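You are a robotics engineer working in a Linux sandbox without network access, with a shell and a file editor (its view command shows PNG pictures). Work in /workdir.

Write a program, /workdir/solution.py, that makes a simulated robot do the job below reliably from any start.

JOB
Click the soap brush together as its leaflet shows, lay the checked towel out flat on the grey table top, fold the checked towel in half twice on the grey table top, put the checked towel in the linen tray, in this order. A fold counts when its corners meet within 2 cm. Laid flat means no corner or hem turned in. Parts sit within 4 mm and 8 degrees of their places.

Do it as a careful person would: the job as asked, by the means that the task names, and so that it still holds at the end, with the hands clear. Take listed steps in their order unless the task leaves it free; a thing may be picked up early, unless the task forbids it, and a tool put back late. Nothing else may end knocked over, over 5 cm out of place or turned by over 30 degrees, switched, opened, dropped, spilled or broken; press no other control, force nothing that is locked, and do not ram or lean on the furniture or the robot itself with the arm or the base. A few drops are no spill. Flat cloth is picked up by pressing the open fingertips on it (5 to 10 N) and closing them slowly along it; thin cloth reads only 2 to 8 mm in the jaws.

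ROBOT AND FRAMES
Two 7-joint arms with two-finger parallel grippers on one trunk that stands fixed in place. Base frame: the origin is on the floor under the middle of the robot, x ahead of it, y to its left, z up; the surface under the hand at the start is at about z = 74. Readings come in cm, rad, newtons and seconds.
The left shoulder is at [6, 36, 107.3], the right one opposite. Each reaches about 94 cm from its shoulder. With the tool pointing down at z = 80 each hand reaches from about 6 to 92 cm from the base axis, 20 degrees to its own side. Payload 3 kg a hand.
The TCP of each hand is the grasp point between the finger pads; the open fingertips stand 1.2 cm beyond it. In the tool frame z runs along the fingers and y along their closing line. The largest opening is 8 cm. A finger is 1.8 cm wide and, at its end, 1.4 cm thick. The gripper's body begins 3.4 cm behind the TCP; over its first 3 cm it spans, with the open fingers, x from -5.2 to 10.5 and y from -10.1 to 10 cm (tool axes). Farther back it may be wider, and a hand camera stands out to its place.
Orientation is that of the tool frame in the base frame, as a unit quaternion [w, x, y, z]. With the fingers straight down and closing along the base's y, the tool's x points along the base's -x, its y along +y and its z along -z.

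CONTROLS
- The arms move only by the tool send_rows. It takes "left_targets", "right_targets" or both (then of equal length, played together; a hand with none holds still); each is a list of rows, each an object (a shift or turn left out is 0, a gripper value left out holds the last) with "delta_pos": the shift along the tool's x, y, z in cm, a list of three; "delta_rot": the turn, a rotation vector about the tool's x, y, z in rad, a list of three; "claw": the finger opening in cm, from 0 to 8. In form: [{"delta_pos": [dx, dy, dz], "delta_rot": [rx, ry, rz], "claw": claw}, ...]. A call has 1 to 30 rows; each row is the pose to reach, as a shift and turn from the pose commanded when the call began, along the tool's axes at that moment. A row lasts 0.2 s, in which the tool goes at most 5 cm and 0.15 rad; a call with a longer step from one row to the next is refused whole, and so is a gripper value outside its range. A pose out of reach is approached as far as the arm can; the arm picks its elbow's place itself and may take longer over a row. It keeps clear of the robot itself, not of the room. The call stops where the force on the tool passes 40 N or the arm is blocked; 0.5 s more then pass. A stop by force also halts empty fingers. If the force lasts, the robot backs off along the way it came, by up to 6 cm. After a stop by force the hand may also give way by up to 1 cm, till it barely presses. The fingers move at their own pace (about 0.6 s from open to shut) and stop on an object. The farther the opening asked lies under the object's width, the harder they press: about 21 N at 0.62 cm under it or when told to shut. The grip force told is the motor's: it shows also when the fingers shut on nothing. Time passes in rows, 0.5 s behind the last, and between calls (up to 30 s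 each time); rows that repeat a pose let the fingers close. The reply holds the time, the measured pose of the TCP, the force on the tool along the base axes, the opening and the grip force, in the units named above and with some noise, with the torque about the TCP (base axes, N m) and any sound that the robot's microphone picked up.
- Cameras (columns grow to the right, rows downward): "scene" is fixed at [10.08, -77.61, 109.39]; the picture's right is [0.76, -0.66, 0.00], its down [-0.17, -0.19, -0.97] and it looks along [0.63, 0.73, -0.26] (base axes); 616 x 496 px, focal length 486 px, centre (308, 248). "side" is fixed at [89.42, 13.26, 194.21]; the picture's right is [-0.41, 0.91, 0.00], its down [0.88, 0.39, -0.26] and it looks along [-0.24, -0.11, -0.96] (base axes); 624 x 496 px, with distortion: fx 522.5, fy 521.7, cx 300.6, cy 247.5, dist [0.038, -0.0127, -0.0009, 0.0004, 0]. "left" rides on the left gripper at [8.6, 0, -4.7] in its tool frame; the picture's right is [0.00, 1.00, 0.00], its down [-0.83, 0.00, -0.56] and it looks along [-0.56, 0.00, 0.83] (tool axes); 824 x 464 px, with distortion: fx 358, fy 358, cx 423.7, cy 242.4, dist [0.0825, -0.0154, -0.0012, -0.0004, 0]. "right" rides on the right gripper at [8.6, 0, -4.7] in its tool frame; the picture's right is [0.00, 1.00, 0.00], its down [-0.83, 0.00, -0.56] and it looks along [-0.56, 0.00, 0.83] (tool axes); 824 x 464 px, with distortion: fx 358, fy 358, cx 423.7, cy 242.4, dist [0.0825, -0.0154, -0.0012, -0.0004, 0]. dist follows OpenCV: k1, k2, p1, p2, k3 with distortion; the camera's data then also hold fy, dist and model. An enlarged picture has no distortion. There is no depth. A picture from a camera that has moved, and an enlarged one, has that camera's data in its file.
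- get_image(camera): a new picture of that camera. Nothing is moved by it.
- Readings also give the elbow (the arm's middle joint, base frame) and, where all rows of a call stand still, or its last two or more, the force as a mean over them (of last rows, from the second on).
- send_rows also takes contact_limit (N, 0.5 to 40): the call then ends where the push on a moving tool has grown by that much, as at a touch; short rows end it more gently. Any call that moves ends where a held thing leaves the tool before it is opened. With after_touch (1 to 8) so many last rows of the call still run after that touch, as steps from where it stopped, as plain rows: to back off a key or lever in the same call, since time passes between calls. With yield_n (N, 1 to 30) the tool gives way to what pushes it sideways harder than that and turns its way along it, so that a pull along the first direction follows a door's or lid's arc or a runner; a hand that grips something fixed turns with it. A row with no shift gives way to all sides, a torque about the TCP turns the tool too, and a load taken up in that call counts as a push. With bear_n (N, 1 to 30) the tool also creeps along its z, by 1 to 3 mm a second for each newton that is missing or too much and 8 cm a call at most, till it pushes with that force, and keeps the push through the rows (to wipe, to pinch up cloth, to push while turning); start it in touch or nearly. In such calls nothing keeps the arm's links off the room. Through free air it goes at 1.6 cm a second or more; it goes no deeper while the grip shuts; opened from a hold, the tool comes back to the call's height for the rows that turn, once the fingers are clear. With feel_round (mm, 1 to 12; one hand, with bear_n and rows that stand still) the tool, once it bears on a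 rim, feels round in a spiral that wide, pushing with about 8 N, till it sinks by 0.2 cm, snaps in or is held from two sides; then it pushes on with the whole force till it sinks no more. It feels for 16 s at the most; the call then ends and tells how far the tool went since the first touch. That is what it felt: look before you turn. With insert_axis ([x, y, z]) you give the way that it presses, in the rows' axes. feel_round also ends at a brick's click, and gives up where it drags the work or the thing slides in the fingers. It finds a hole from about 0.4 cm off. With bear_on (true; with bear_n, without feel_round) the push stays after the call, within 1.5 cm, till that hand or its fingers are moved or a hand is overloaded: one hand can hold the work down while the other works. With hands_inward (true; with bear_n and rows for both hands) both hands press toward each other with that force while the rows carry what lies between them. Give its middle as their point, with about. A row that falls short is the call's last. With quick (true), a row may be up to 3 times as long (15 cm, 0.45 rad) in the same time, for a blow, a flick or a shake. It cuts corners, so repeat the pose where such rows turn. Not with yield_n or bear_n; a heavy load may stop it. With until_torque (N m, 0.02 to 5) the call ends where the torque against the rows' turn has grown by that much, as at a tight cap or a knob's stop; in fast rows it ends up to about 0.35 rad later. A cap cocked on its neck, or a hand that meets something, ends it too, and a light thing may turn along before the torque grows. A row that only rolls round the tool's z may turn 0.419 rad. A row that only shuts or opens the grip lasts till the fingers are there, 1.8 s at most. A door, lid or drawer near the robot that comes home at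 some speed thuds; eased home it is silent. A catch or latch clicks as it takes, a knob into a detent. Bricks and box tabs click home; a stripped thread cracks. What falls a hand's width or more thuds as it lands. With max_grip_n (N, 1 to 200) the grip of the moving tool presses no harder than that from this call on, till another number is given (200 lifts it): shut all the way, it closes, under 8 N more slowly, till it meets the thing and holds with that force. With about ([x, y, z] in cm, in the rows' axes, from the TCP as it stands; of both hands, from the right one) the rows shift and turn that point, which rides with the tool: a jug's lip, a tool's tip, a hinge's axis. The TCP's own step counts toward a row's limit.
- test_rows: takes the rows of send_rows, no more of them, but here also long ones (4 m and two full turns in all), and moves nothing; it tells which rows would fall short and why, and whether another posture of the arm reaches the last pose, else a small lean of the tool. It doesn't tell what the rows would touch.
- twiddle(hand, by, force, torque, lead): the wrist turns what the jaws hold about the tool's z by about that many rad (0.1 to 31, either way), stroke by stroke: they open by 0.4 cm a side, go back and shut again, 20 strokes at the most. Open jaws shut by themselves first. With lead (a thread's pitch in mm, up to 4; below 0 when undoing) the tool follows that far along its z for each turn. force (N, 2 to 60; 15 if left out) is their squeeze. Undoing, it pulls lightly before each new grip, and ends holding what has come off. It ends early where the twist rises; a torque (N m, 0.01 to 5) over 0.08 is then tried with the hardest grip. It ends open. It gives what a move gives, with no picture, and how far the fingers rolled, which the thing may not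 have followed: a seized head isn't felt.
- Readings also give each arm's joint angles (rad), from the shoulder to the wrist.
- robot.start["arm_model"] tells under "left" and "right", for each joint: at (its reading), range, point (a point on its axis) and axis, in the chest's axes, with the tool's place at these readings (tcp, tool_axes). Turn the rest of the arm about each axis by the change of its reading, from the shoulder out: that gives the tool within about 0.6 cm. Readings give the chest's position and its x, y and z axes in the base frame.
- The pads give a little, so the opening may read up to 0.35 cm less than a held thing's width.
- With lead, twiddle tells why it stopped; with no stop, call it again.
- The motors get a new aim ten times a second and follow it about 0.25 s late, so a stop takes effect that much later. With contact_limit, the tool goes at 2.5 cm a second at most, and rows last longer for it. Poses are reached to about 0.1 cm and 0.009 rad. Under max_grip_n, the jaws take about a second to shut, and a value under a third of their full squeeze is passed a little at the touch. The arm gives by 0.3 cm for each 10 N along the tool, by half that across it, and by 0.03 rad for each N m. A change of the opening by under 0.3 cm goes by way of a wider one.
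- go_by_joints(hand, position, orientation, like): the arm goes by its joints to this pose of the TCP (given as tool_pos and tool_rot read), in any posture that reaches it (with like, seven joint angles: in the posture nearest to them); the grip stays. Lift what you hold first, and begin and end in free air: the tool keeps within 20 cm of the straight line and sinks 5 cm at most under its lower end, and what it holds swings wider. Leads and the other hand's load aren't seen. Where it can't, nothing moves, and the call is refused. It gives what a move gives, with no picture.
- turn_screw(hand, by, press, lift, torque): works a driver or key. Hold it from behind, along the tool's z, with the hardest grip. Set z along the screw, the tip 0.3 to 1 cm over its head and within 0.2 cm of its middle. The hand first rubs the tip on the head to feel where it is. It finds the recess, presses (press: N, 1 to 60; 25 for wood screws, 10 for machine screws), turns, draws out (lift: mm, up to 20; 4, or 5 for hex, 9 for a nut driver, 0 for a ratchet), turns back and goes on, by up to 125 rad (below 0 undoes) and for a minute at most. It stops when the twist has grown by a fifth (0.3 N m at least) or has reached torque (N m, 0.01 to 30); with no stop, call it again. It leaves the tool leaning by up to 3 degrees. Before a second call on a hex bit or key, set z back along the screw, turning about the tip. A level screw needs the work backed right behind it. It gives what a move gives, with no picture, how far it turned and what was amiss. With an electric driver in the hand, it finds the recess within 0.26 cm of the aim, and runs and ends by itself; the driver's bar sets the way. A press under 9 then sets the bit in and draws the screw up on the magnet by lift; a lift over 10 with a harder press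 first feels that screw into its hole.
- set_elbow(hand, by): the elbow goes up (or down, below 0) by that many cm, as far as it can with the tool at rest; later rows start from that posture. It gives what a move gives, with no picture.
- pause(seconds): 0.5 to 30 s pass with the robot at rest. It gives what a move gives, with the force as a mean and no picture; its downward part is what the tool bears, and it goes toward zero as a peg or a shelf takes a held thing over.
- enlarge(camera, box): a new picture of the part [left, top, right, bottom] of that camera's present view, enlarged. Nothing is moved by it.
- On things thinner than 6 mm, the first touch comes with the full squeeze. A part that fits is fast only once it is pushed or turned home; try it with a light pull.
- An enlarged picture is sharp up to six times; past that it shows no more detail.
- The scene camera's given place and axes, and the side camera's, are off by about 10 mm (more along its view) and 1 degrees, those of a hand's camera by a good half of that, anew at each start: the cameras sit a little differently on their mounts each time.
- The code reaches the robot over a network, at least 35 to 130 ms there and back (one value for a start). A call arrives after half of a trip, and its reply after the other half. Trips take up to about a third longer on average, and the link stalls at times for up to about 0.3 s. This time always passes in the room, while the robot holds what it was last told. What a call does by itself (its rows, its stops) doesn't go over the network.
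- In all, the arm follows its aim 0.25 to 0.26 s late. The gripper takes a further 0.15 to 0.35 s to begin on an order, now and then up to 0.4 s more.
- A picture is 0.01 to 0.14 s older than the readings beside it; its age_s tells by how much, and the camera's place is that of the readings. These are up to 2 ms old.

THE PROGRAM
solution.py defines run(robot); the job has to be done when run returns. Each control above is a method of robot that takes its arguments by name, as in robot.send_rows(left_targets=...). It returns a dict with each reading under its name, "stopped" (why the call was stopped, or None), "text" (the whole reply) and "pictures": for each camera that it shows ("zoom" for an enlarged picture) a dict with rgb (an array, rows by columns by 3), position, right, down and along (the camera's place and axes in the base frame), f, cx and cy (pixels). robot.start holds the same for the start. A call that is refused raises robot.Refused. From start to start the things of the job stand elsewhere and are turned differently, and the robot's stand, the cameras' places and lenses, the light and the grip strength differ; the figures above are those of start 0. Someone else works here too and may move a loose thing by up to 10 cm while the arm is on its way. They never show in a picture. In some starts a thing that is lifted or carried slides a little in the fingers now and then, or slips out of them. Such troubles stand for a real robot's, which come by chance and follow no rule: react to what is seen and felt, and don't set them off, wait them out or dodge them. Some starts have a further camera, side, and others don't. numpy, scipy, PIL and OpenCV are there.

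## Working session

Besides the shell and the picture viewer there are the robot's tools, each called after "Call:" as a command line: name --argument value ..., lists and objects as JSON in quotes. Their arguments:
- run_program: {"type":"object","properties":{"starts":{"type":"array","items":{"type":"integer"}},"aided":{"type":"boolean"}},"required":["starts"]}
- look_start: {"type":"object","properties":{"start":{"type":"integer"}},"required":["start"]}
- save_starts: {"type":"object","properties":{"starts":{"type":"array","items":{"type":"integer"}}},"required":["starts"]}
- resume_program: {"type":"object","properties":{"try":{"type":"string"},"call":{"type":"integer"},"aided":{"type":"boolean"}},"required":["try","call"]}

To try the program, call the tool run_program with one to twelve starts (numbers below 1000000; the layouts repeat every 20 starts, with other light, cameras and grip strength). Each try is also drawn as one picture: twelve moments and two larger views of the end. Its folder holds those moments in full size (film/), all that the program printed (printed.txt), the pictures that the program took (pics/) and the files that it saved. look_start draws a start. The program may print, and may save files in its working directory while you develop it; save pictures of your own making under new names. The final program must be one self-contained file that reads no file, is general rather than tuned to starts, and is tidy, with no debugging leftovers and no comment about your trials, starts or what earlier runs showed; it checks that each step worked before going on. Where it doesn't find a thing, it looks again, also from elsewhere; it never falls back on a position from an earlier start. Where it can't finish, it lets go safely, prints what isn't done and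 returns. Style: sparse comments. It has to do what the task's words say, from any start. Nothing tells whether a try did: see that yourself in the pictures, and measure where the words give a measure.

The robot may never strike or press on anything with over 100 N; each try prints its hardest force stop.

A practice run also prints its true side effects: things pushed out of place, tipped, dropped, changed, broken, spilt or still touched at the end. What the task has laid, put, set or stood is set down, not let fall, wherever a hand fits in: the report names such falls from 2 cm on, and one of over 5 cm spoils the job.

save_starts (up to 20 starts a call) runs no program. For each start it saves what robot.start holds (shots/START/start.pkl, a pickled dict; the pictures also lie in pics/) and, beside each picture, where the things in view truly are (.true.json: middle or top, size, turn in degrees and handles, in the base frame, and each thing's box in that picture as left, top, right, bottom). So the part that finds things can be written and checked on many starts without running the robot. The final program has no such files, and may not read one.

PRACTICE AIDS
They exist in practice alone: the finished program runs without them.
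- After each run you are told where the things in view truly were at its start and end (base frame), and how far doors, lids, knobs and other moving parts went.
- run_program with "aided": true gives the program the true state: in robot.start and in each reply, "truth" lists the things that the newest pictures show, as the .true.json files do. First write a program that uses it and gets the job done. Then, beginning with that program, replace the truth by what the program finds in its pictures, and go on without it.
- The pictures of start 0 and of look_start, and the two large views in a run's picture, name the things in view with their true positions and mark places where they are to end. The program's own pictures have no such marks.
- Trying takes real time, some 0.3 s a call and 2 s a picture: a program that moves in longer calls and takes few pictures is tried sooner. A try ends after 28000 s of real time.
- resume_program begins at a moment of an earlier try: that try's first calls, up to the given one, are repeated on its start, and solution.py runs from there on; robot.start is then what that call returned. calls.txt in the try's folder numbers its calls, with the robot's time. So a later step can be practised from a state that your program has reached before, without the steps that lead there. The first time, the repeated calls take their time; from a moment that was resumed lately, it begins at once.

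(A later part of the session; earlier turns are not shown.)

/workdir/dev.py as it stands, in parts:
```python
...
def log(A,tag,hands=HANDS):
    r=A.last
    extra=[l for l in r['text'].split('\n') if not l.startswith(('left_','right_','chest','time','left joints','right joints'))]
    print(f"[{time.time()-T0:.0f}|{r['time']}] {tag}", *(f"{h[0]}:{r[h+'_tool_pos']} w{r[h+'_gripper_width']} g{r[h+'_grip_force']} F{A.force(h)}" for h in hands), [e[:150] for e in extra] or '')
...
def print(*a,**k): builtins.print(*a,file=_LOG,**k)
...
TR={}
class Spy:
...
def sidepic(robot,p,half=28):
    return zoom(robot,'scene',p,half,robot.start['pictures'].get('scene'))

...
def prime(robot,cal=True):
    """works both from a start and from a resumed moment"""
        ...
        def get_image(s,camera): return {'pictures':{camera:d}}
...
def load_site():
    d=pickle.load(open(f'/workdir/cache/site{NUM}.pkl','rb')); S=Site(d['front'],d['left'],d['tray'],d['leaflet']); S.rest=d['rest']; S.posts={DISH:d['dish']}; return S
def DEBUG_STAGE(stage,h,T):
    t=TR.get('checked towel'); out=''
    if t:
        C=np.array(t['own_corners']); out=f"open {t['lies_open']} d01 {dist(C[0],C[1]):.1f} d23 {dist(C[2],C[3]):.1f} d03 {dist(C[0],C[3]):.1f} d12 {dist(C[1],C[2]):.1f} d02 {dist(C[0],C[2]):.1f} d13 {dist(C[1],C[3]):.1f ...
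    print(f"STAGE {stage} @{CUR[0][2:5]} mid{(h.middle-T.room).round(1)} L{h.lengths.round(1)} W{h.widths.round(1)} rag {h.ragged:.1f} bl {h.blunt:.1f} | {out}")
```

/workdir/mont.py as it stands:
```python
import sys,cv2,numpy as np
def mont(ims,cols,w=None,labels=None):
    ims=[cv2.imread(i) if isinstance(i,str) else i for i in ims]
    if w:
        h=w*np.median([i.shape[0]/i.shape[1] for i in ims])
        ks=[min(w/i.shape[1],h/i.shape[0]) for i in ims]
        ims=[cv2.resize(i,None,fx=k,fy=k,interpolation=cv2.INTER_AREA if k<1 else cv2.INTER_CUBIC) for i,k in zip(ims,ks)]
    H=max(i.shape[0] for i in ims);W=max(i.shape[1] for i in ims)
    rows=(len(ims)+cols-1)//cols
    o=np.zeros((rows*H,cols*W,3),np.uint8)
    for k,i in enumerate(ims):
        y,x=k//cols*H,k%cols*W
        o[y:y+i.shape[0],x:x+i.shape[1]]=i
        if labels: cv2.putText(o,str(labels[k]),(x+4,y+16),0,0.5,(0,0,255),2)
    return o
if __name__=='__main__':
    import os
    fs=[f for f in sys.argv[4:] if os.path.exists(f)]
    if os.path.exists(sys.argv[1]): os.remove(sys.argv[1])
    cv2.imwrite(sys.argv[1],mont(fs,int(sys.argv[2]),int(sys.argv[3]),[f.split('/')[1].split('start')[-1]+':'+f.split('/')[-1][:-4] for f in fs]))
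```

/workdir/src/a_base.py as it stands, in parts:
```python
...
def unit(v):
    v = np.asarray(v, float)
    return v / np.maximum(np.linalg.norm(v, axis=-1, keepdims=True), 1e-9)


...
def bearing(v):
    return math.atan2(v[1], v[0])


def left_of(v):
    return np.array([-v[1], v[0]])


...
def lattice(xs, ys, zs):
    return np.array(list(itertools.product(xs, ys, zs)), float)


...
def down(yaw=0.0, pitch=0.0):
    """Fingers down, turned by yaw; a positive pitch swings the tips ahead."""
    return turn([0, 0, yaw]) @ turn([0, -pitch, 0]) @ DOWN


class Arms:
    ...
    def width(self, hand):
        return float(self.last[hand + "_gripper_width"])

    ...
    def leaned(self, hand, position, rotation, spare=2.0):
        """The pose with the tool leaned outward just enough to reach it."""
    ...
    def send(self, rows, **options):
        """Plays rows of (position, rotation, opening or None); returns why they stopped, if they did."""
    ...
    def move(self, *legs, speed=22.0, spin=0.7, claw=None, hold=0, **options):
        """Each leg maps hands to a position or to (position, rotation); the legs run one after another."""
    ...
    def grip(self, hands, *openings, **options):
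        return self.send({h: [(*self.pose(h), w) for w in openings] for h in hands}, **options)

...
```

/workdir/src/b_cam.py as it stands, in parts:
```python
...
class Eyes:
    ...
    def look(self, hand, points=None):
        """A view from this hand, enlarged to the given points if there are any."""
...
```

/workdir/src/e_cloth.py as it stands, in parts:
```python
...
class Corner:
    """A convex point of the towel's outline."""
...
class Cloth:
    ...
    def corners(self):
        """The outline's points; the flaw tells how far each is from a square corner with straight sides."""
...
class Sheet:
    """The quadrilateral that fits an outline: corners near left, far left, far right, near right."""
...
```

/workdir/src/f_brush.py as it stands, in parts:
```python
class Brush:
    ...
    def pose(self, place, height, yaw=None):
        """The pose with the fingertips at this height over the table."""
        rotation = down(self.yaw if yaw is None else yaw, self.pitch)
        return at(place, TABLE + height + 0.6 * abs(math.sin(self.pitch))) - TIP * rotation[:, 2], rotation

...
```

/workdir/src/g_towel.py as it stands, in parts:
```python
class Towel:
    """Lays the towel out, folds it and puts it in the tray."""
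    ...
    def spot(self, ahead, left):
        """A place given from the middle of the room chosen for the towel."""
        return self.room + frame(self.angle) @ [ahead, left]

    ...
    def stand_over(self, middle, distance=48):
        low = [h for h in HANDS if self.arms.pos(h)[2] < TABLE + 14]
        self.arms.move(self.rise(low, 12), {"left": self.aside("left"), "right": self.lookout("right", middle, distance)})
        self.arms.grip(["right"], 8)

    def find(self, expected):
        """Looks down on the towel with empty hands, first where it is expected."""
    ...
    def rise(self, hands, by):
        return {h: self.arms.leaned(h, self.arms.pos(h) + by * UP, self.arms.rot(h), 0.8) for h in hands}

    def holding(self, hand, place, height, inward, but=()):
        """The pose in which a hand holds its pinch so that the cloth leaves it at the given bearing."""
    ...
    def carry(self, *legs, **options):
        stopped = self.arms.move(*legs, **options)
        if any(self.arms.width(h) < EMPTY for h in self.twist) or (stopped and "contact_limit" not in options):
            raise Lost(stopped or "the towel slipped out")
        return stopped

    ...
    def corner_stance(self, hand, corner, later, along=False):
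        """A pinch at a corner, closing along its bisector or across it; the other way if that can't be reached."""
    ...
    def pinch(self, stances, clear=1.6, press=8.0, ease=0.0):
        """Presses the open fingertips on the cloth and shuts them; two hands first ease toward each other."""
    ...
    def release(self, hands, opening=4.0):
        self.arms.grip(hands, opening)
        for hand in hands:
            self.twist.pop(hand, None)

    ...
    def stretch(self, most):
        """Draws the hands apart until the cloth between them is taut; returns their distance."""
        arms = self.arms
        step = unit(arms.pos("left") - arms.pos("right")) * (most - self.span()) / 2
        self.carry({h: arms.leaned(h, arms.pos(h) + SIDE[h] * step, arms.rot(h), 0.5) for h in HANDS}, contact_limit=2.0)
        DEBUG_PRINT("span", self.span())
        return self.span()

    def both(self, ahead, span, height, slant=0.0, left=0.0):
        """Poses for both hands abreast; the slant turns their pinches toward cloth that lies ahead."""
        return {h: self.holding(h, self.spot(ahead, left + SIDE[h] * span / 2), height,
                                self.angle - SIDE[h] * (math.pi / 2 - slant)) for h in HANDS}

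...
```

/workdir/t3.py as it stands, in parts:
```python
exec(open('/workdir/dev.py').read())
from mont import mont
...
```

View /workdir/v/a.jpg

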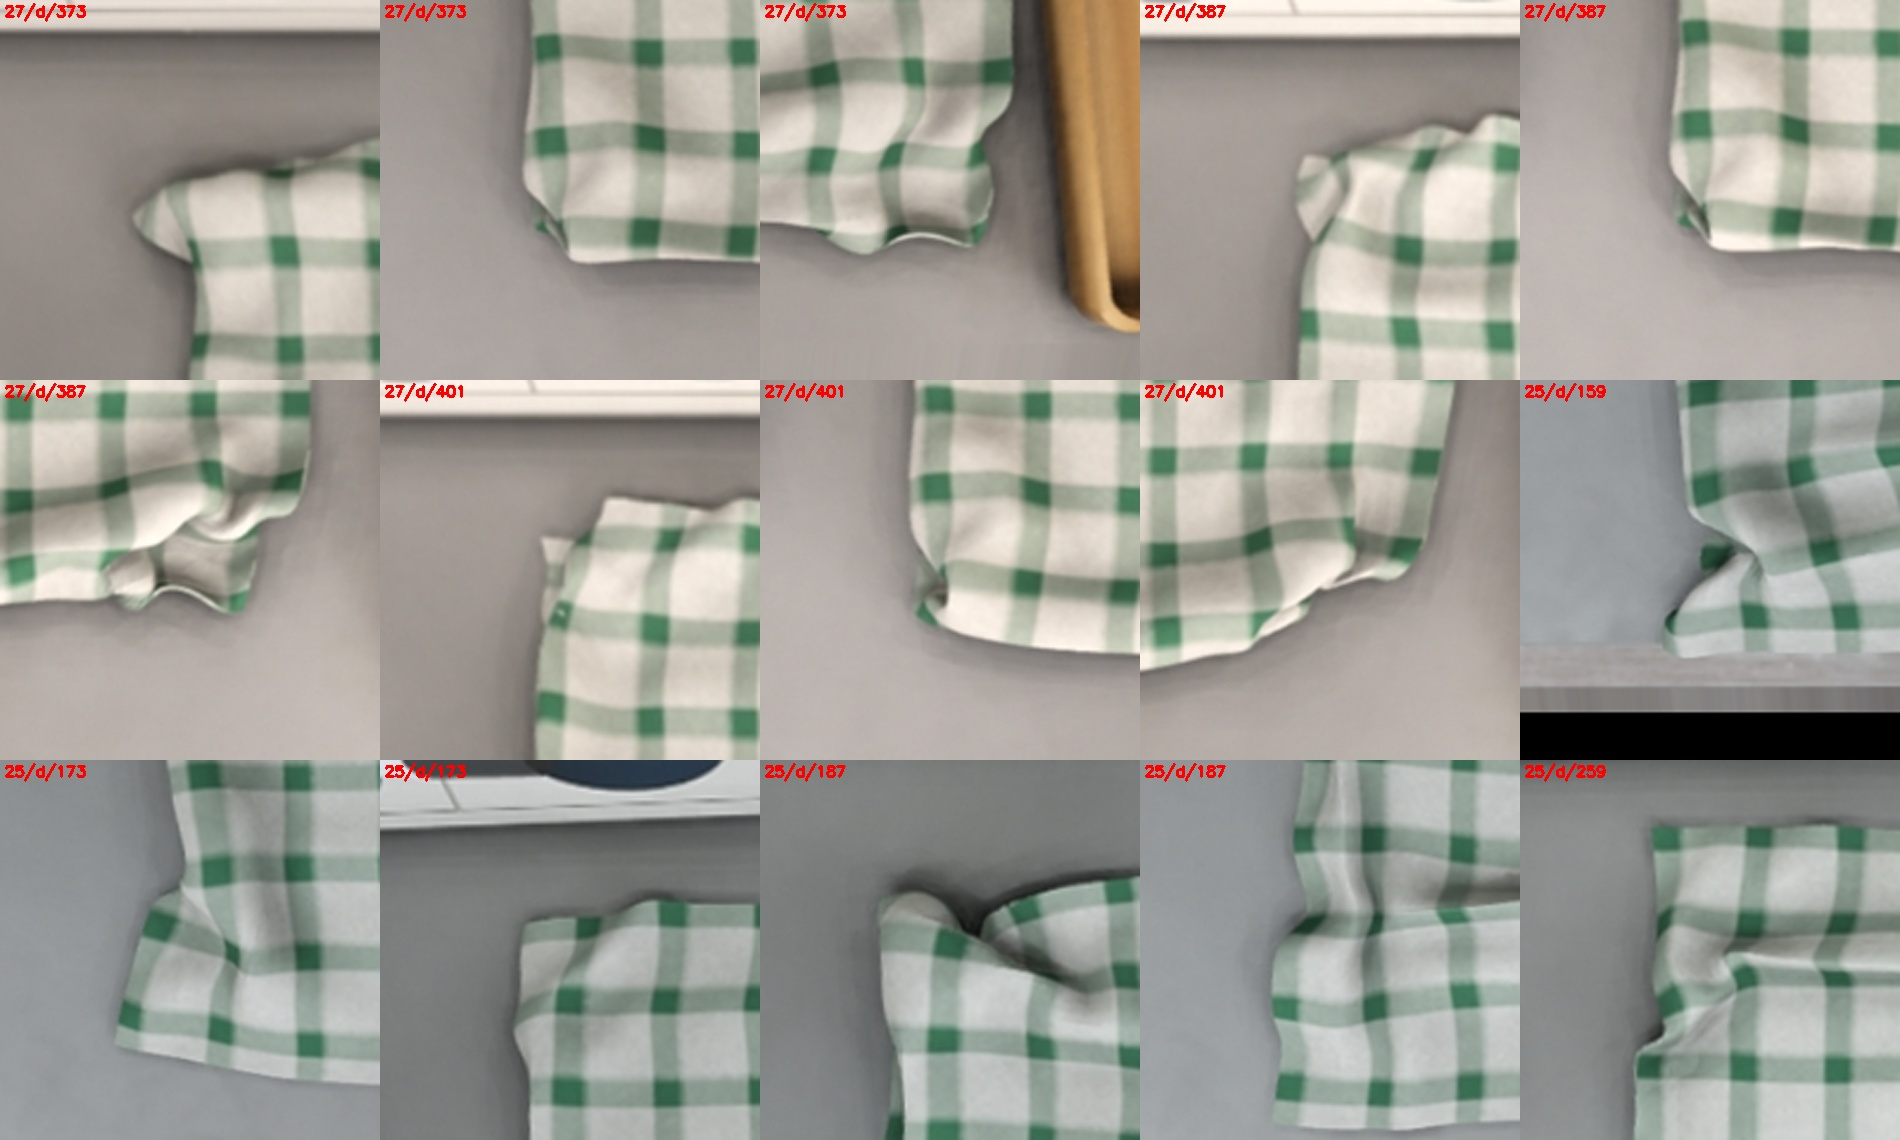

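```bash
cd /workdir && grep truth runs/032_start20/log.txt | sed -n 4,9p | cut -c1-200; sed -n 150,228p src/b_cam.py; cat > solution.py <<'E'
exec(open('/workdir/dev.py').read())
def closeups(R,A,E,T,tag):
    c=T.find(T.room); h=Sheet(c.outline); DEBUG_STAGE(tag,h,T)
    for p in h.corners:
        q=p+unit(h.middle-p)*4; E.look('right',at(q,74)+lattice((-7,7),(-7,7),(0,)))
    return c,h
def shake(A,amp,n,axis):
    rows={h:[] for h in HANDS}
    for h in HANDS:
        p,r=A.pose(h)
        for k in range(n): rows[h]+=[(p+amp*np.array(axis),r,None),(p,r,None)]
        rows[h]+=[(p,r,None)]*3
    A.send(rows,quick=True)
def lay2(T,sh):
    A=T.arms; slant=math.pi/4; span=np.clip(T.span()-2,25,33)
    T.carry(T.rise(HANDS,8),T.both(0,span,40,slant))
    if sh: shake(A,*sh)
    T.carry(T.both(8,span,40,slant))
    span=T.stretch(46)-0.8
    T.carry(*(T.both(a,span,h,slant) for a,h in [(11,34),(8,29),(2,25),(-8,15),(-17,6),(-21.5,3)]),speed=16)
    T.release(HANDS,5)
def drag(T,h,by):
    A=T.arms; a,b,c,d=h.corners
    P={'left':b-2*h.ahead-2.5*h.left,'right':c-2*h.ahead+2.5*h.left}
    poses={}
    for k,p in P.items():
        rot=A.leaned(k,at(p+by*h.ahead,TABLE+3),down(0,0.3),1.5)[1]; poses[k]=(at(p,TABLE+0.5)-TIP*rot[:,2],rot)
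    A.move({k:(p+12*UP,r) for k,(p,r) in poses.items()},{k:(p+1.2*UP,r) for k,(p,r) in poses.items()},claw=dict.fromkeys(HANDS,0))
    A.grip(HANDS,None,None,None,None,None,bear_n=4)
    A.move({k:A.pos(k)+at(by*h.ahead,0) for k in HANDS},speed=8,bear_n=4)
@guarded
def run(robot):
    R,A,E=prime(robot); S=load_site(); T=Towel(A,E,S)
    c,h=closeups(R,A,E,T,'a')
    for sh in [(14,5,(0,0,1)),(14,5,(-1,0,0))]:
        a,b,cc,d=h.corners
        T.pinch({k:T.corner_stance(k,Corner(p,unit(-h.ahead-SIDE[k]*h.left),0),-SIDE[k]*math.pi/4) for k,p in zip(HANDS,(b,cc))})
        lay2(T,sh)
        c=T.find(T.room); h=Sheet(c.outline); DEBUG_STAGE('over',h,T)
        drag(T,h,T.room[0]+SHORT/2-h.corners[1:3,0].mean())
        c,h=closeups(R,A,E,T,'b')
E
```

```text
     truth ([[67.5,18.1,74.2],[46.9,36.6,80.8],[70.1,-0.3,74.1],[41.4,-17.7,74.1]],0.55)
     truth ([[43.5,31.9,74.1],[76.8,34.1,74.1],[78.7,-12.4,74.3],[45.5,-15.2,74.1]],0.98)
     truth ([[42.9,32.1,74.1],[75.2,34.8,74.1],[78.1,-11.8,74.3],[44.9,-14.9,74.1]],0.98)
     truth ([[51.0,31.9,74.1],[51.1,32.7,74.1],[52.2,-15.0,74.1],[51.7,-15.3,74.3]],0.5)
     truth ([[49.6,16.7,74.5],[49.9,17.4,74.4],[50.5,17.2,74.2],[49.6,16.0,74.1]],0.26)
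     truth ([[82.9,-21.8,75.7],[84.6,-22.9,75.1],[83.8,-22.8,74.9],[84.2,-23.3,74.7]],0.23)
def clearance(mask):
    """Each pixel's distance from the mask."""
    return cv2.distanceTransform((~mask).astype(np.uint8), cv2.DIST_L2, 5)


def closed(mask, radius):
    return clearance(clearance(mask) > radius) > radius


def opened(mask, radius):
    return cv2.morphologyEx(mask.astype(np.uint8), cv2.MORPH_OPEN, disc(radius)) > 0


def blobs(mask, least=1):
    """The connected pieces of a mask, largest first."""
    count, labels, stats, _ = cv2.connectedComponentsWithStats(mask.astype(np.uint8))
    order = sorted(range(1, count), key=lambda k: -stats[k, cv2.CC_STAT_AREA])
    return [labels == k for k in order[:25] if stats[k, cv2.CC_STAT_AREA] >= least]


def blur(layer, sigma):
    return cv2.GaussianBlur(np.asarray(layer, np.float32), (0, 0), sigma)


def tones(rgb, sigma=0.8):
    """Brightness, greenness and warmth on a log scale, on which shading changes only the first."""
    r, g, b = np.moveaxis(np.log(blur(rgb, sigma) + 3), -1, 0)
    return (r + g + b) / 3, g - (r + b) / 2, r - b


def spread_over(layer, known, sigma):
    """A smooth continuation of a layer from where it is known."""
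    small = [cv2.resize(np.float32(a), None, fx=0.125, fy=0.125, interpolation=cv2.INTER_AREA)
             for a in (layer * known, known)]
    level = float(np.median(layer[known])) if known.any() else float(np.median(layer))
    field = (blur(small[0], sigma / 8) + 1e-3 * level) / (blur(small[1], sigma / 8) + 1e-3)
    return cv2.resize(field, layer.shape[::-1])


class Eyes:
    """Takes pictures with the hand cameras."""

    SIGHT = unit([-0.44, 0.0, 0.90])

    def __init__(self, robot, arms):
        self.robot, self.arms = robot, arms
        self.mounts = {h: np.zeros(6) for h in HANDS}
        self.first = {h: (robot.start["pictures"][h], *arms.pose(h)) for h in HANDS}

    def pose_for(self, hand, target, distance, yaw=0.0, pitch=-0.45):
        """A pose from which the target is seen clear of the fingers, from as steep as the arm allows."""
        for lean in np.arange(pitch, 0.9, 0.05):
            rotation = down(yaw, lean)
            position = np.asarray(target, float) - rotation @ (CAMERA + distance * self.SIGHT)
            if self.arms.slack(hand, position, rotation) > 3.0:
                break
        return position, rotation

    def look(self, hand, points=None):
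        """A view from this hand, enlarged to the given points if there are any."""
        position, rotation = self.arms.pose(hand)
        if points is None:
            picture = self.robot.get_image(camera=hand)["pictures"][hand]
        else:
            picture, p0, r0 = self.first[hand]
            uv = View(picture, self.mounts[hand]).pixels((points - position) @ rotation @ r0.T + p0)
            size = np.array(picture["rgb"].shape[1::-1])
            low = np.clip(uv.min(0), 0, size - 80)
            high = np.clip(uv.max(0), low + 80, size)
            picture = self.robot.enlarge(camera=hand, box=[int(v) for v in (*low, *high)])["pictures"]["zoom"]
        view = View(picture, self.mounts[hand])
        for side in (-1, 1):
            inner = self.arms.width(hand) / 2 - 0.2
            finger = np.vstack([lattice((-1.1, 1.1), (inner, inner + 1.9), (-0.5, TIP + 0.1)),
                                lattice((-1.3, 1.3), (inner, inner + 3.6), (-3.4,))])
            view.hide(finger * [1, side, 1] @ rotation.T + position)
        position, rotation = self.arms.pose(OTHER[hand])
        view.hide(lattice((-5, 5), (-10.5, 10.5), (-12, -3)) @ rotation.T + position)
        return view
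```

Call:
resume_program --try "032_start27" --call 373 --aided true

```text
start 27: the program ran to its end; ended at 888 s after 48 calls; force stops 3, the hardest at 40 N; side effects: check towel is still touched; picture: runs/033_start27/film.png
truly, at the start (base frame, cm): brush dish middle [74.1, 18.9, 75.0], turned -115.0 degrees; bristle head middle [67.2, 31.6, 76.1], turned 54.0 degrees; brush seal middle [69.2, 41.2, 74.9], turned -70.0 degrees; soap chamber middle [56.0, 25.5, 76.2], turned 154.0 degrees; push top middle [46.1, 40.2, 74.9], turned -130.0 degrees; checked towel middle [67.2, -0.8, 75.9], its own corners [[64.6, 11.1, 74.1], [71.6, 3.0, 74.2], [73.4, 2.3, 74.1], [58.5, -7.0, 74.1]], 21% lying open; grey table top top [72.7, 0.2, 74.0], turned -90.0 degrees; linen tray top [62.2, -29.9, 74.6], turned -85.0 degrees; linen tray middle [62.2, -29.9, 75.4], turned -85.0 degrees; ring rest middle [69.2, 41.2, 74.3], turned -70.0 degrees; soap brush leaflet middle [93.4, 20.2, 87.3], turned -90.0 degrees
truly, at the end (base frame, cm): brush dish middle [59.4, 43.1, 75.0], turned -120.0 degrees; bristle head middle [59.4, 43.2, 76.9], turned 52.0 degrees; brush seal middle [59.4, 43.2, 77.9], turned -82.0 degrees; soap chamber middle [59.4, 43.2, 80.4], turned 153.0 degrees; push top middle [59.4, 43.2, 82.9], turned -131.0 degrees; checked towel middle [52.5, 8.1, 74.7], its own corners [[44.9, -10.9, 74.1], [65.9, -3.3, 74.1], [60.5, 27.7, 74.1], [40.9, 27.6, 72.3]], 57% lying open; grey table top top [72.7, 0.2, 74.0], turned -90.0 degrees; linen tray top [62.2, -29.9, 74.6], turned -85.0 degrees; ring rest middle [69.1, 41.2, 74.3], turned -70.0 degrees; linen tray middle [62.2, -29.9, 75.4], turned -85.0 degrees; soap brush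 leaflet middle [93.4, 20.2, 87.3], turned -90.0 degrees; dish drainer leaflet middle [88.4, 22.2, 54.3], turned -90.0 degrees
```

```bash
cd /workdir; cut -c1-190 runs/033_start27/log.txt | grep -v stand_over | head -60; python3 mont.py v/a.jpg 6 320 $(ls runs/033_start27/d/*_plan.jpg runs/033_start27/d/*closeups_right.png | sort)
```

```text
1 [1302|813.2] prime l:[37.9,54.3,110.0] w1.96 g0 F[0,0,-1] r:[60.4,3.9,114.1] w7.97 g0 F[0,0,-1] stops so far: 2, the hardest at 40 N
     truth ([[79.7,-17.6,74.6],[49.7,-16.4,74.3],[54.3,25.4,74.1],[76.1,28.4,74.1]],0.8)
     sheet mid [64.53  4.6 ] L[43.1  44.42] W[27.78 31.14] rag 1.2 blunt 1.1 area 1294
     sheet mid [64.48  4.69] L[43.06 44.45] W[27.89 31.17] rag 1.2 blunt 1.3 area 1295
STAGE a @009 mid[ 2.2 -3.8] L[43.1 44.5] W[27.9 31.2] rag 1.2 bl 1.3 | open 0.8 d01 30.0 d23 22.0 d03 46.1 d12 42.1 d02 49.9 d13 52.0
14 [1316|824.2] pinch l:[75.8,24.9,76.9] w5.48 g0 F[0,0,0] r:[77.2,-14.0,76.8] w4.97 g0 F[0,-1,0] stops so far: 2, the hardest at 40 N
15 [1318|825.2] pinch l:[75.8,25.0,75.8] w5.48 g0 F[1,0,0] r:[77.3,-14.3,75.7] w4.97 g0 F[0,0,0] stops so far: 2, the hardest at 40 N
16 [1320|826.4] pinch l:[76.0,24.9,75.4] w5.47 g0 F[-1,0,8] r:[77.4,-14.3,75.4] w4.97 g0 F[-2,0,8] stops so far: 2, the hardest at 40 N
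17 [1332|831.7] pinch l:[76.0,24.8,75.5] w0.3 g17 F[1,-2,8] r:[77.4,-14.1,75.4] w0.23 g17 F[1,2,9] stops so far: 2, the hardest at 40 N
18 [1336|832.8] pinch l:[75.8,24.9,75.7] w0.26 g41 F[1,-3,0] r:[77.2,-14.1,75.5] w0.22 g41 F[0,4,0] stops so far: 2, the hardest at 40 N
   > pinched True l 0.26/40.8 r 0.22/40.8
19 [1345|836.4] lay2 l:[62.0,25.2,115.2] w0.26 g41 F[-1,0,1] r:[62.6,-8.0,115.2] w0.19 g40 F[0,0,0] stops so far: 2, the hardest at 40 N
20 [1363|842.1] shake<lay2 l:[62.0,25.5,115.2] w0.26 g41 F[0,0,0] r:[62.1,-8.2,115.3] w0.19 g41 F[0,0,-1] stops so far: 2, the hardest at 40 N
21 [1366|843.2] lay2 l:[70.0,25.0,115.2] w0.26 g41 F[0,0,-1] r:[70.7,-7.6,115.1] w0.19 g41 F[0,-1,1] stops so far: 2, the hardest at 40 N
22 [1370|844.9] stretch<lay2 l:[70.0,26.7,115.2] w0.26 g41 F[0,-2,-1] r:[70.8,-9.4,115.0] w0.19 g41 F[-1,0,0] stops so far: 2, the hardest at 40 N touch
   > span 36.15
23 [1384|850.0] lay2 l:[40.4,25.7,78.3] w0.26 g41 F[0,-1,-1] r:[41.5,-9.8,78.2] w0.15 g41 F[-1,2,0] stops so far: 2, the hardest at 40 N
24 [1387|851.5] release<lay2 l:[40.3,25.7,78.3] w4.99 g0 F[-1,0,0] r:[41.5,-9.8,78.2] w5.02 g0 F[-1,-1,0] stops so far: 2, the hardest at 40 N
     truth ([[41.7,-9.5,74.1],[61.9,-6.0,74.1],[58.6,29.1,76.1],[40.9,28.8,71.6]],0.6)
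     sheet mid [54.07  9.42] L[35.92 38.43] W[22.15 25.74] rag 3.7 blunt 4.5 area 857
     sheet mid [52.94  9.35] L[36.12 38.38] W[25.71 26.55] rag 4.0 blunt 3.9 area 875
STAGE over @030 mid[-9.3  0.9] L[36.1 38.4] W[25.7 26.6] rag 4.0 bl 3.9 | open 0.6 d01 20.5 d23 18.3 d03 38.4 d12 35.3 d02 42.2 d13 40.7
31 [1397|861.0] drag l:[61.3,26.8,76.8] w0.0 g29 F[0,0,1] r:[66.0,-6.0,76.7] w0.0 g32 F[0,1,-1] stops so far: 2, the hardest at 40 N
32 [1400|862.5] drag l:[61.5,26.8,76.2] w0.0 g29 F[0,0,0] r:[66.2,-6.0,75.9] w0.0 g32 F[0,0,0] stops so far: 2, the hardest at 40 N
33 [1404|864.6] drag l:[70.6,28.0,75.4] w1.4 g0 F[0,0,0] r:[75.2,-4.7,75.5] w0.0 g32 F[-2,0,-1] stops so far: 3, the hardest at 40 N stopped in row 8 (left hand): the force on the tool passe
     truth ([[42.9,-9.9,74.1],[64.6,-5.4,74.1],[58.5,29.2,76.0],[40.9,28.3,71.6]],0.61)
     sheet mid [53.39  8.75] L[36.06 38.56] W[26.42 28.22] rag 4.6 blunt 5.3 area 898
     sheet mid [53.42  8.91] L[36.69 38.54] W[26.47 28.28] rag 4.2 blunt 4.8 area 918
STAGE b @039 mid[-8.8  0.4] L[36.7 38.5] W[26.5 28.3] rag 4.2 bl 4.8 | open 0.61 d01 22.2 d23 18.2 d03 38.3 d12 35.2 d02 42.1 d13 41.3
44 [1418|878.5] pinch l:[61.5,27.7,77.0] w5.51 g0 F[1,0,0] r:[68.6,-6.1,77.0] w5.48 g0 F[-1,0,0] stops so far: 3, the hardest at 40 N
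45 [1420|879.6] pinch l:[61.2,27.6,75.6] w5.51 g0 F[0,1,1] r:[68.7,-6.3,75.7] w5.48 g0 F[0,-1,-1] stops so far: 3, the hardest at 40 N
46 [1423|880.8] pinch l:[61.2,27.6,75.3] w5.51 g0 F[-2,0,8] r:[68.8,-6.2,75.4] w5.5 g0 F[-2,-1,7] stops so far: 3, the hardest at 40 N
47 [1434|886.4] pinch l:[61.3,27.6,75.4] w0.01 g32 F[1,-1,6] r:[68.8,-6.2,75.5] w0.22 g17 F[-1,-2,10] stops so far: 3, the hardest at 40 N
48 [1437|887.5] pinch l:[61.2,27.6,75.6] w0.01 g32 F[0,0,0] r:[68.6,-6.3,75.7] w0.18 g41 F[0,0,0] stops so far: 3, the hardest at 40 N
   > pinched True l 0.01/32.0 r 0.18/40.9
Traceback (most recent call last):
  File "<string>", line 125, in run
  File "solution.py", line 37, in run
    T.pinch({k:T.corner_stance(k,Corner(p,unit(-h.ahead-SIDE[k]*h.left),0),-SIDE[k]*math.pi/4) for k,p in zip(HANDS,(b,cc))})
    ~~~~~~~^^^^^^^^^^^^^^^^^^^^^^^^^^^^^^^^^^^^^^^^^^^^^^^^^^^^^^^^^^^^^^^^^^^^^^^^^^^^^^^^^^^^^^^^^^^^^^^^^^^^^^^^^^^^^^^^^^
  File "/workdir/src/g_towel.py", line 132, in pinch
    raise Lost("the pinch came up empty")
<run_path>.Lost: the pinch came up empty
```

View /workdir/v/a.jpg

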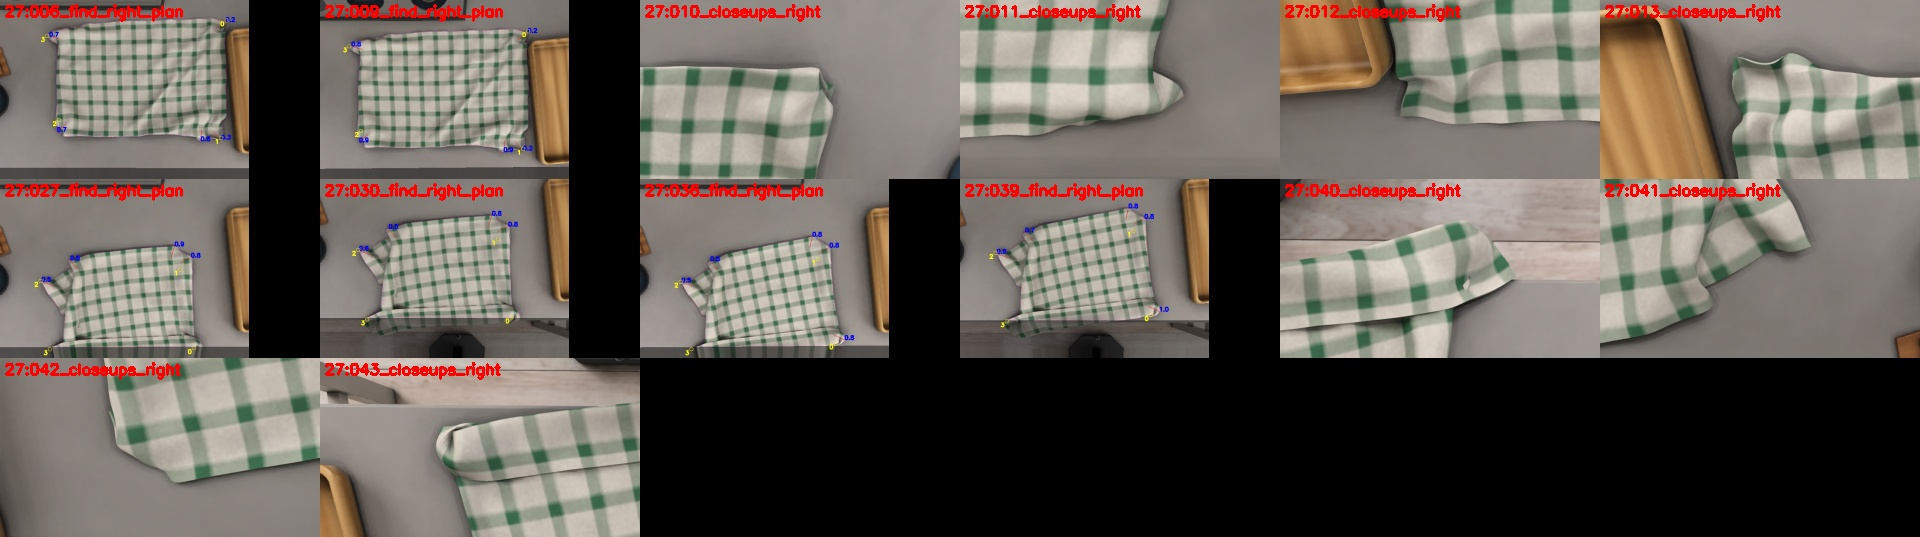

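```bash
cd /workdir && cat > exp.py <<'E'
def tsheet():
    C=np.array(TR['checked towel']['own_corners'])[:,:2]; m=C.mean(0)
    return np.array([C[np.argmax((C-m)@s)] for s in ((-1,1),(1,1),(1,-1),(-1,-1))])
def look(T,tag):
    T.stand_over(T.room); c=T.see('right',T.room,(23,32),0.2); h=Sheet(c.outline); DEBUG_STAGE(tag,h,T); return c,h
def stance(T,hand,way,v):
    a,b,c,d=tsheet(); left=unit(a+b-c-d); ahead=-left_of(left)
    p={('left',1):b,('right',1):c,('left',-1):a,('right',-1):d}[hand,way]
    u,w=-SIDE[hand]*left,-way*ahead
    if v[0]=='across': return T.stance(hand,p+v[1]*unit(u+w),bearing(u+w),False,v[2])
    if v[0]=='par': return T.stance(hand,p+v[1]*w+v[3]*u,bearing(u),False,v[2])
def both(T,ahead,span,height,sl):
    return {h:T.holding(h,T.spot(ahead,SIDE[h]*span/2),height,T.angle-SIDE[h]*(math.pi/2-sl[h])) for h in HANDS}
def cycle(R,T,way,vs,rel,pic=False):
    A=T.arms; vs=dict(zip(HANDS,vs)); print('CYCLE',way,vs,rel)
    try:
        T.pinch({h:stance(T,h,way,vs[h]) for h in HANDS})
    except Lost as e:
        print('LOST',e); T.release(HANDS,5); return look(T,'x')
    sl={h:-way*math.pi/4*(vs[h][0]=='across') for h in HANDS}; span=T.span()-3
    T.carry(T.rise(HANDS,8),both(T,-way*4,span,40,sl),both(T,-way*13,span,40,sl))
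    span=T.stretch(48)-0.8
    if pic: sidepic(R,at(T.spot(-way*13,0),96),30)
    T.carry(*(both(T,way*a,span,z,sl) for a,z in [(-19,34),(-16,29),(-10,25),(0,15),(9,6),(13,rel[0])]),speed=16)
    if pic: [R.get_image(camera=h) for h in HANDS]
    if rel[1]: A.grip(HANDS,0,0,0,rel[2],bear_n=rel[1]); T.twist.clear()
    else: T.release(HANDS,rel[2])
    return look(T,'c')
E
cat > solution.py <<'E'
exec(open('/workdir/dev.py').read()); exec(open('/workdir/exp.py').read())
@guarded
def run(robot):
    R,A,E=prime(robot); S=load_site(); T=Towel(A,E,S); T.room=T.room-[1,0]; look(T,'0')
    cycle(R,T,-1,[('across',2.0,3.5),('across',2.8,4.0)],(1.5,0,6),True)
    cycle(R,T,1,[('par',2.6,3.4,1.3),('par',3.2,4.4,1.3)],(2,0,6),True)
    cycle(R,T,-1,[('across',1.6,2.6),('across',2.0,3.0)],(0.7,3,6))
    cycle(R,T,1,[('across',2.0,3.5),('across',2.8,4.0)],(0.7,3,6))
E
cat > cyc.sh <<'E'
#!/bin/bash
cd /workdir; d=$(ls -d runs/$1_*); grep -E "^CYCLE|^STAGE|LOST|   > |rror|reach|passed its|force on the tool" $d/log.txt | sed -E 's/^([0-9]+) \[[^]]*\] ([a-z_<]*).*(out of reach|force on the tool).*/\1 \2 \3/; s/np.float64//g; s/pinched True/p/; s/^   > //; s/.left.: //; s/.right.: //; s/d02.*//' | tr -s ' ' | tr '\n' ';' | sed 's/CYCLE/\nC/g'; echo
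E
chmod +x cyc.sh
```

```text
(no output)
```

Call:
resume_program --try "032_start20" --call 150 --aided true

```text
start 20: the program ran to its end; ended at 287 s after 37 calls; force stops 0; side effects: none; picture: runs/034_start20/film.png
truly, at the start (base frame, cm): brush dish middle [67.5, 29.7, 75.0], turned 58.0 degrees; bristle head middle [55.7, 48.4, 76.1], turned 150.0 degrees; brush seal middle [65.6, 45.6, 74.9], turned -81.0 degrees; soap chamber middle [46.5, 46.3, 76.2], turned 35.0 degrees; push top middle [47.4, 16.8, 74.9], turned 119.0 degrees; checked towel middle [63.9, 3.9, 75.8], its own corners [[53.0, 9.6, 74.1], [64.1, 10.3, 74.2], [66.4, 9.8, 74.1], [68.1, -10.3, 74.1]], 23% lying open; grey table top top [72.7, 5.2, 74.0], turned -90.0 degrees; linen tray top [72.1, -29.3, 74.6], turned -92.0 degrees; ring rest middle [65.6, 45.6, 74.3], turned -81.0 degrees; linen tray middle [72.1, -29.3, 75.4], turned -92.0 degrees; soap brush leaflet middle [89.8, 25.8, 87.3], turned -86.0 degrees
truly, at the end (base frame, cm): brush dish middle [56.8, 47.7, 75.0], turned 51.0 degrees; bristle head middle [56.9, 47.8, 76.9], turned 148.0 degrees; brush seal middle [56.9, 47.8, 77.9], turned -78.0 degrees; soap chamber middle [56.9, 47.8, 80.4], turned 31.0 degrees; push top middle [56.9, 47.8, 82.9], turned 115.0 degrees; checked towel middle [60.8, 9.8, 74.1], its own corners [[44.0, 32.8, 74.6], [77.3, 33.5, 74.1], [77.8, -12.5, 74.7], [44.9, -14.7, 74.1]], 97% lying open; grey table top top [72.7, 5.2, 74.0], turned -90.0 degrees; linen tray top [72.1, -29.3, 74.6], turned -92.0 degrees
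```

```bash
cd /workdir; ./cyc.sh 034; python3 mont.py v/a.jpg 4 480 $(ls runs/034_*/d/*_plan.jpg runs/034_*/d/*cycle*.png | grep -v 'look' | sort | awk '{a[NR]=$0} END{for(i=1;i<=NR;i++) if(!(a[i]~/scene/ && a[i+1]~/scene/)) print a[i]}')
```

```text
STAGE 0 @006 mid[1.1 0.2] L[46.9 47.4] W[33.3 33.2] rag 2.4 bl 1.2 | open 0.98 d01 33.4 d23 33.3 d03 47.1 d12 46.5 ;
C -1 {('across', 2.0, 3.5), ('across', 2.8, 4.0)} (1.5, 0, 6);p l 0.21/20.8 r 0.01/5.6;LOST the pinch came up empty;STAGE x @015 mid[0.8 0.1] L[46.1 48.3] W[32.2 32.6] rag 2.1 bl 1.3 | open 0.95 d01 32.7 d23 32.9 d03 46.8 d12 47.3 ;
C 1 {('par', 2.6, 3.4, 1.3), ('par', 3.2, 4.4, 1.3)} (2, 0, 6);LOST no room for the hand;STAGE x @019 mid[ 0.8 -0.8] L[48.6 49.1] W[32.2 32.6] rag 2.7 bl 2.4 | open 0.95 d01 32.7 d23 32.9 d03 46.8 d12 47.3 ;
C -1 {('across', 1.6, 2.6), ('across', 2.0, 3.0)} (0.7, 3, 6);p l 0.22/20.5 r 0.01/16.2;LOST the pinch came up empty;STAGE x @028 mid[ 0.6 -0.5] L[48.4 48.2] W[32. 32.7] rag 2.6 bl 2.5 | open 0.95 d01 32.5 d23 33.0 d03 46.4 d12 47.5 ;
C 1 {('across', 2.0, 3.5), ('across', 2.8, 4.0)} (0.7, 3, 6);p l 0.0/16.3 r 0.25/21.0;LOST the pinch came up empty;STAGE x @037 mid[ 1. -0.1] L[47.2 49.6] W[32.9 32.8] rag 3.0 bl 3.5 | open 0.97 d01 33.3 d23 33.0 d03 47.5 d12 46.0 ;
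```

View /workdir/v/a.jpg

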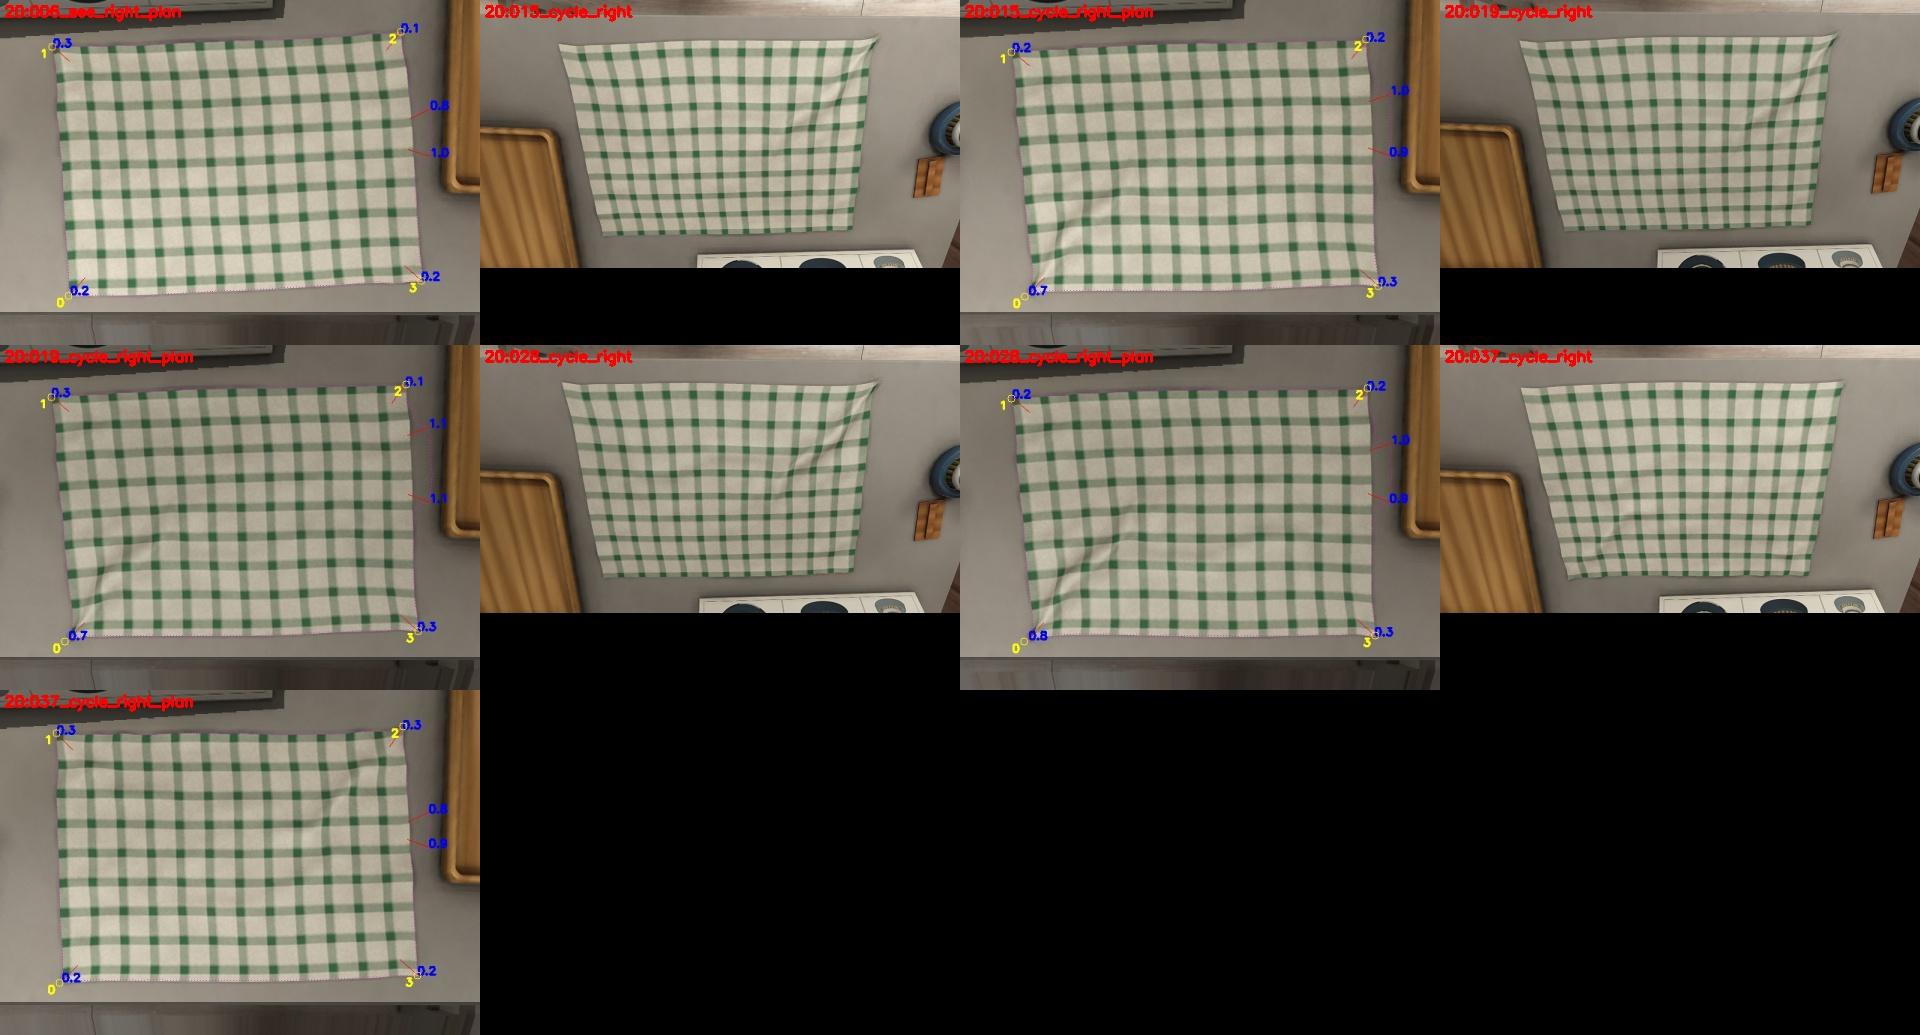

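```bash
cd /workdir && cat >> exp.py <<'E'
def tq(A,h): return (A.rot(h).T@np.array(A.last[h+'_wrist_torque']))[0]
def trypinch(R,T,ways,v,press,mode):
    A=T.arms; R.get_image(camera='scene')
    S={h:stance(T,h,ways[h],v) for h in ways}
    A.move({h:(s[0]+3*UP,s[1]) for h,s in S.items()},{h:(s[0]+0.6*UP,s[1]) for h,s in S.items()},claw=dict.fromkeys(S,v[2]),max_grip_n=200,speed=12)
    A.grip(S,None,None,None,bear_n=press)
    pre={h:f"z{A.pos(h)[2]:.2f} tilt{A.rot(h)[2,1]*1000:.0f} tq{tq(A,h):.2f}" for h in S}; t=A.last['time']
    if mode[0]=='m': st=A.grip(S,0,bear_n=press,max_grip_n=mode[1])
    else: st=A.grip(S,*np.arange(v[2]-mode[1],0.2,-mode[1]),0,bear_n=press)
    t=A.last['time']-t; w={h:A.width(h) for h in S}
    A.move(T.rise(S,1.5),claw=dict.fromkeys(S,0),hold=1)
    print('PINCH',v,press,mode,f'{t:.1f}s',*(f"| {pre[h]} w{w[h]}>{A.width(h)}/{A.last[h+'_grip_force']:.0f} {'ok' if A.width(h)>0.08 else 'MISS'}" for h in S),'STOP' if st else '')
    A.move({h:(s[0]+0.4*UP,s[1]) for h,s in S.items()})
    A.grip(S,0,0,v[2]+1.5,bear_n=3,max_grip_n=200); A.move(T.rise(S,3))
E
cat > solution.py <<'E'
exec(open('/workdir/dev.py').read()); exec(open('/workdir/exp.py').read())
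@guarded
def run(robot):
    R,A,E=prime(robot); S=load_site(); T=Towel(A,E,S); T.room=T.room-[1,0]; look(T,'0')
    W={'left':-1,'right':1}
    for mode in (('m',15),('s',0.4),('m',7),('m',200)):
        for press in (5,8,12):
            trypinch(R,T,W,('across',2.0,3.5),press,mode)
    for mode in (('m',15),('s',0.4)):
        for v in (('across',1.6,2.6),('across',2.8,4.0),('across',2.8,5.5)):
            trypinch(R,T,W,v,8,mode)
    look(T,'1')
E
```

```text
(no output)
```

Call:
resume_program --try "032_start20" --call 150 --aided true

```text
start 20: the program ran to its end; ended at 453 s after 153 calls; force stops 1, the hardest at 40 N; side effects: none; picture: runs/035_start20/film.png
truly, at the start (base frame, cm): brush dish middle [67.5, 29.7, 75.0], turned 58.0 degrees; bristle head middle [55.7, 48.4, 76.1], turned 150.0 degrees; brush seal middle [65.6, 45.6, 74.9], turned -81.0 degrees; soap chamber middle [46.5, 46.3, 76.2], turned 35.0 degrees; push top middle [47.4, 16.8, 74.9], turned 119.0 degrees; checked towel middle [63.9, 3.9, 75.8], its own corners [[53.0, 9.6, 74.1], [64.1, 10.3, 74.2], [66.4, 9.8, 74.1], [68.1, -10.3, 74.1]], 23% lying open; grey table top top [72.7, 5.2, 74.0], turned -90.0 degrees; linen tray top [72.1, -29.3, 74.6], turned -92.0 degrees; ring rest middle [65.6, 45.6, 74.3], turned -81.0 degrees; linen tray middle [72.1, -29.3, 75.4], turned -92.0 degrees; soap brush leaflet middle [89.8, 25.8, 87.3], turned -86.0 degrees
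truly, at the end (base frame, cm): brush dish middle [56.8, 47.7, 75.0], turned 51.0 degrees; bristle head middle [56.9, 47.8, 76.9], turned 148.0 degrees; brush seal middle [56.9, 47.8, 77.9], turned -78.0 degrees; soap chamber middle [56.9, 47.8, 80.4], turned 31.0 degrees; push top middle [56.9, 47.8, 82.9], turned 115.0 degrees; checked towel middle [61.7, 9.5, 74.3], its own corners [[42.5, 31.2, 75.4], [74.8, 32.8, 74.1], [80.3, -12.6, 75.2], [48.6, -14.0, 74.1]], 89% lying open; grey table top top [72.7, 5.2, 74.0], turned -90.0 degrees; linen tray top [72.1, -29.3, 74.6], turned -92.0 degrees
```

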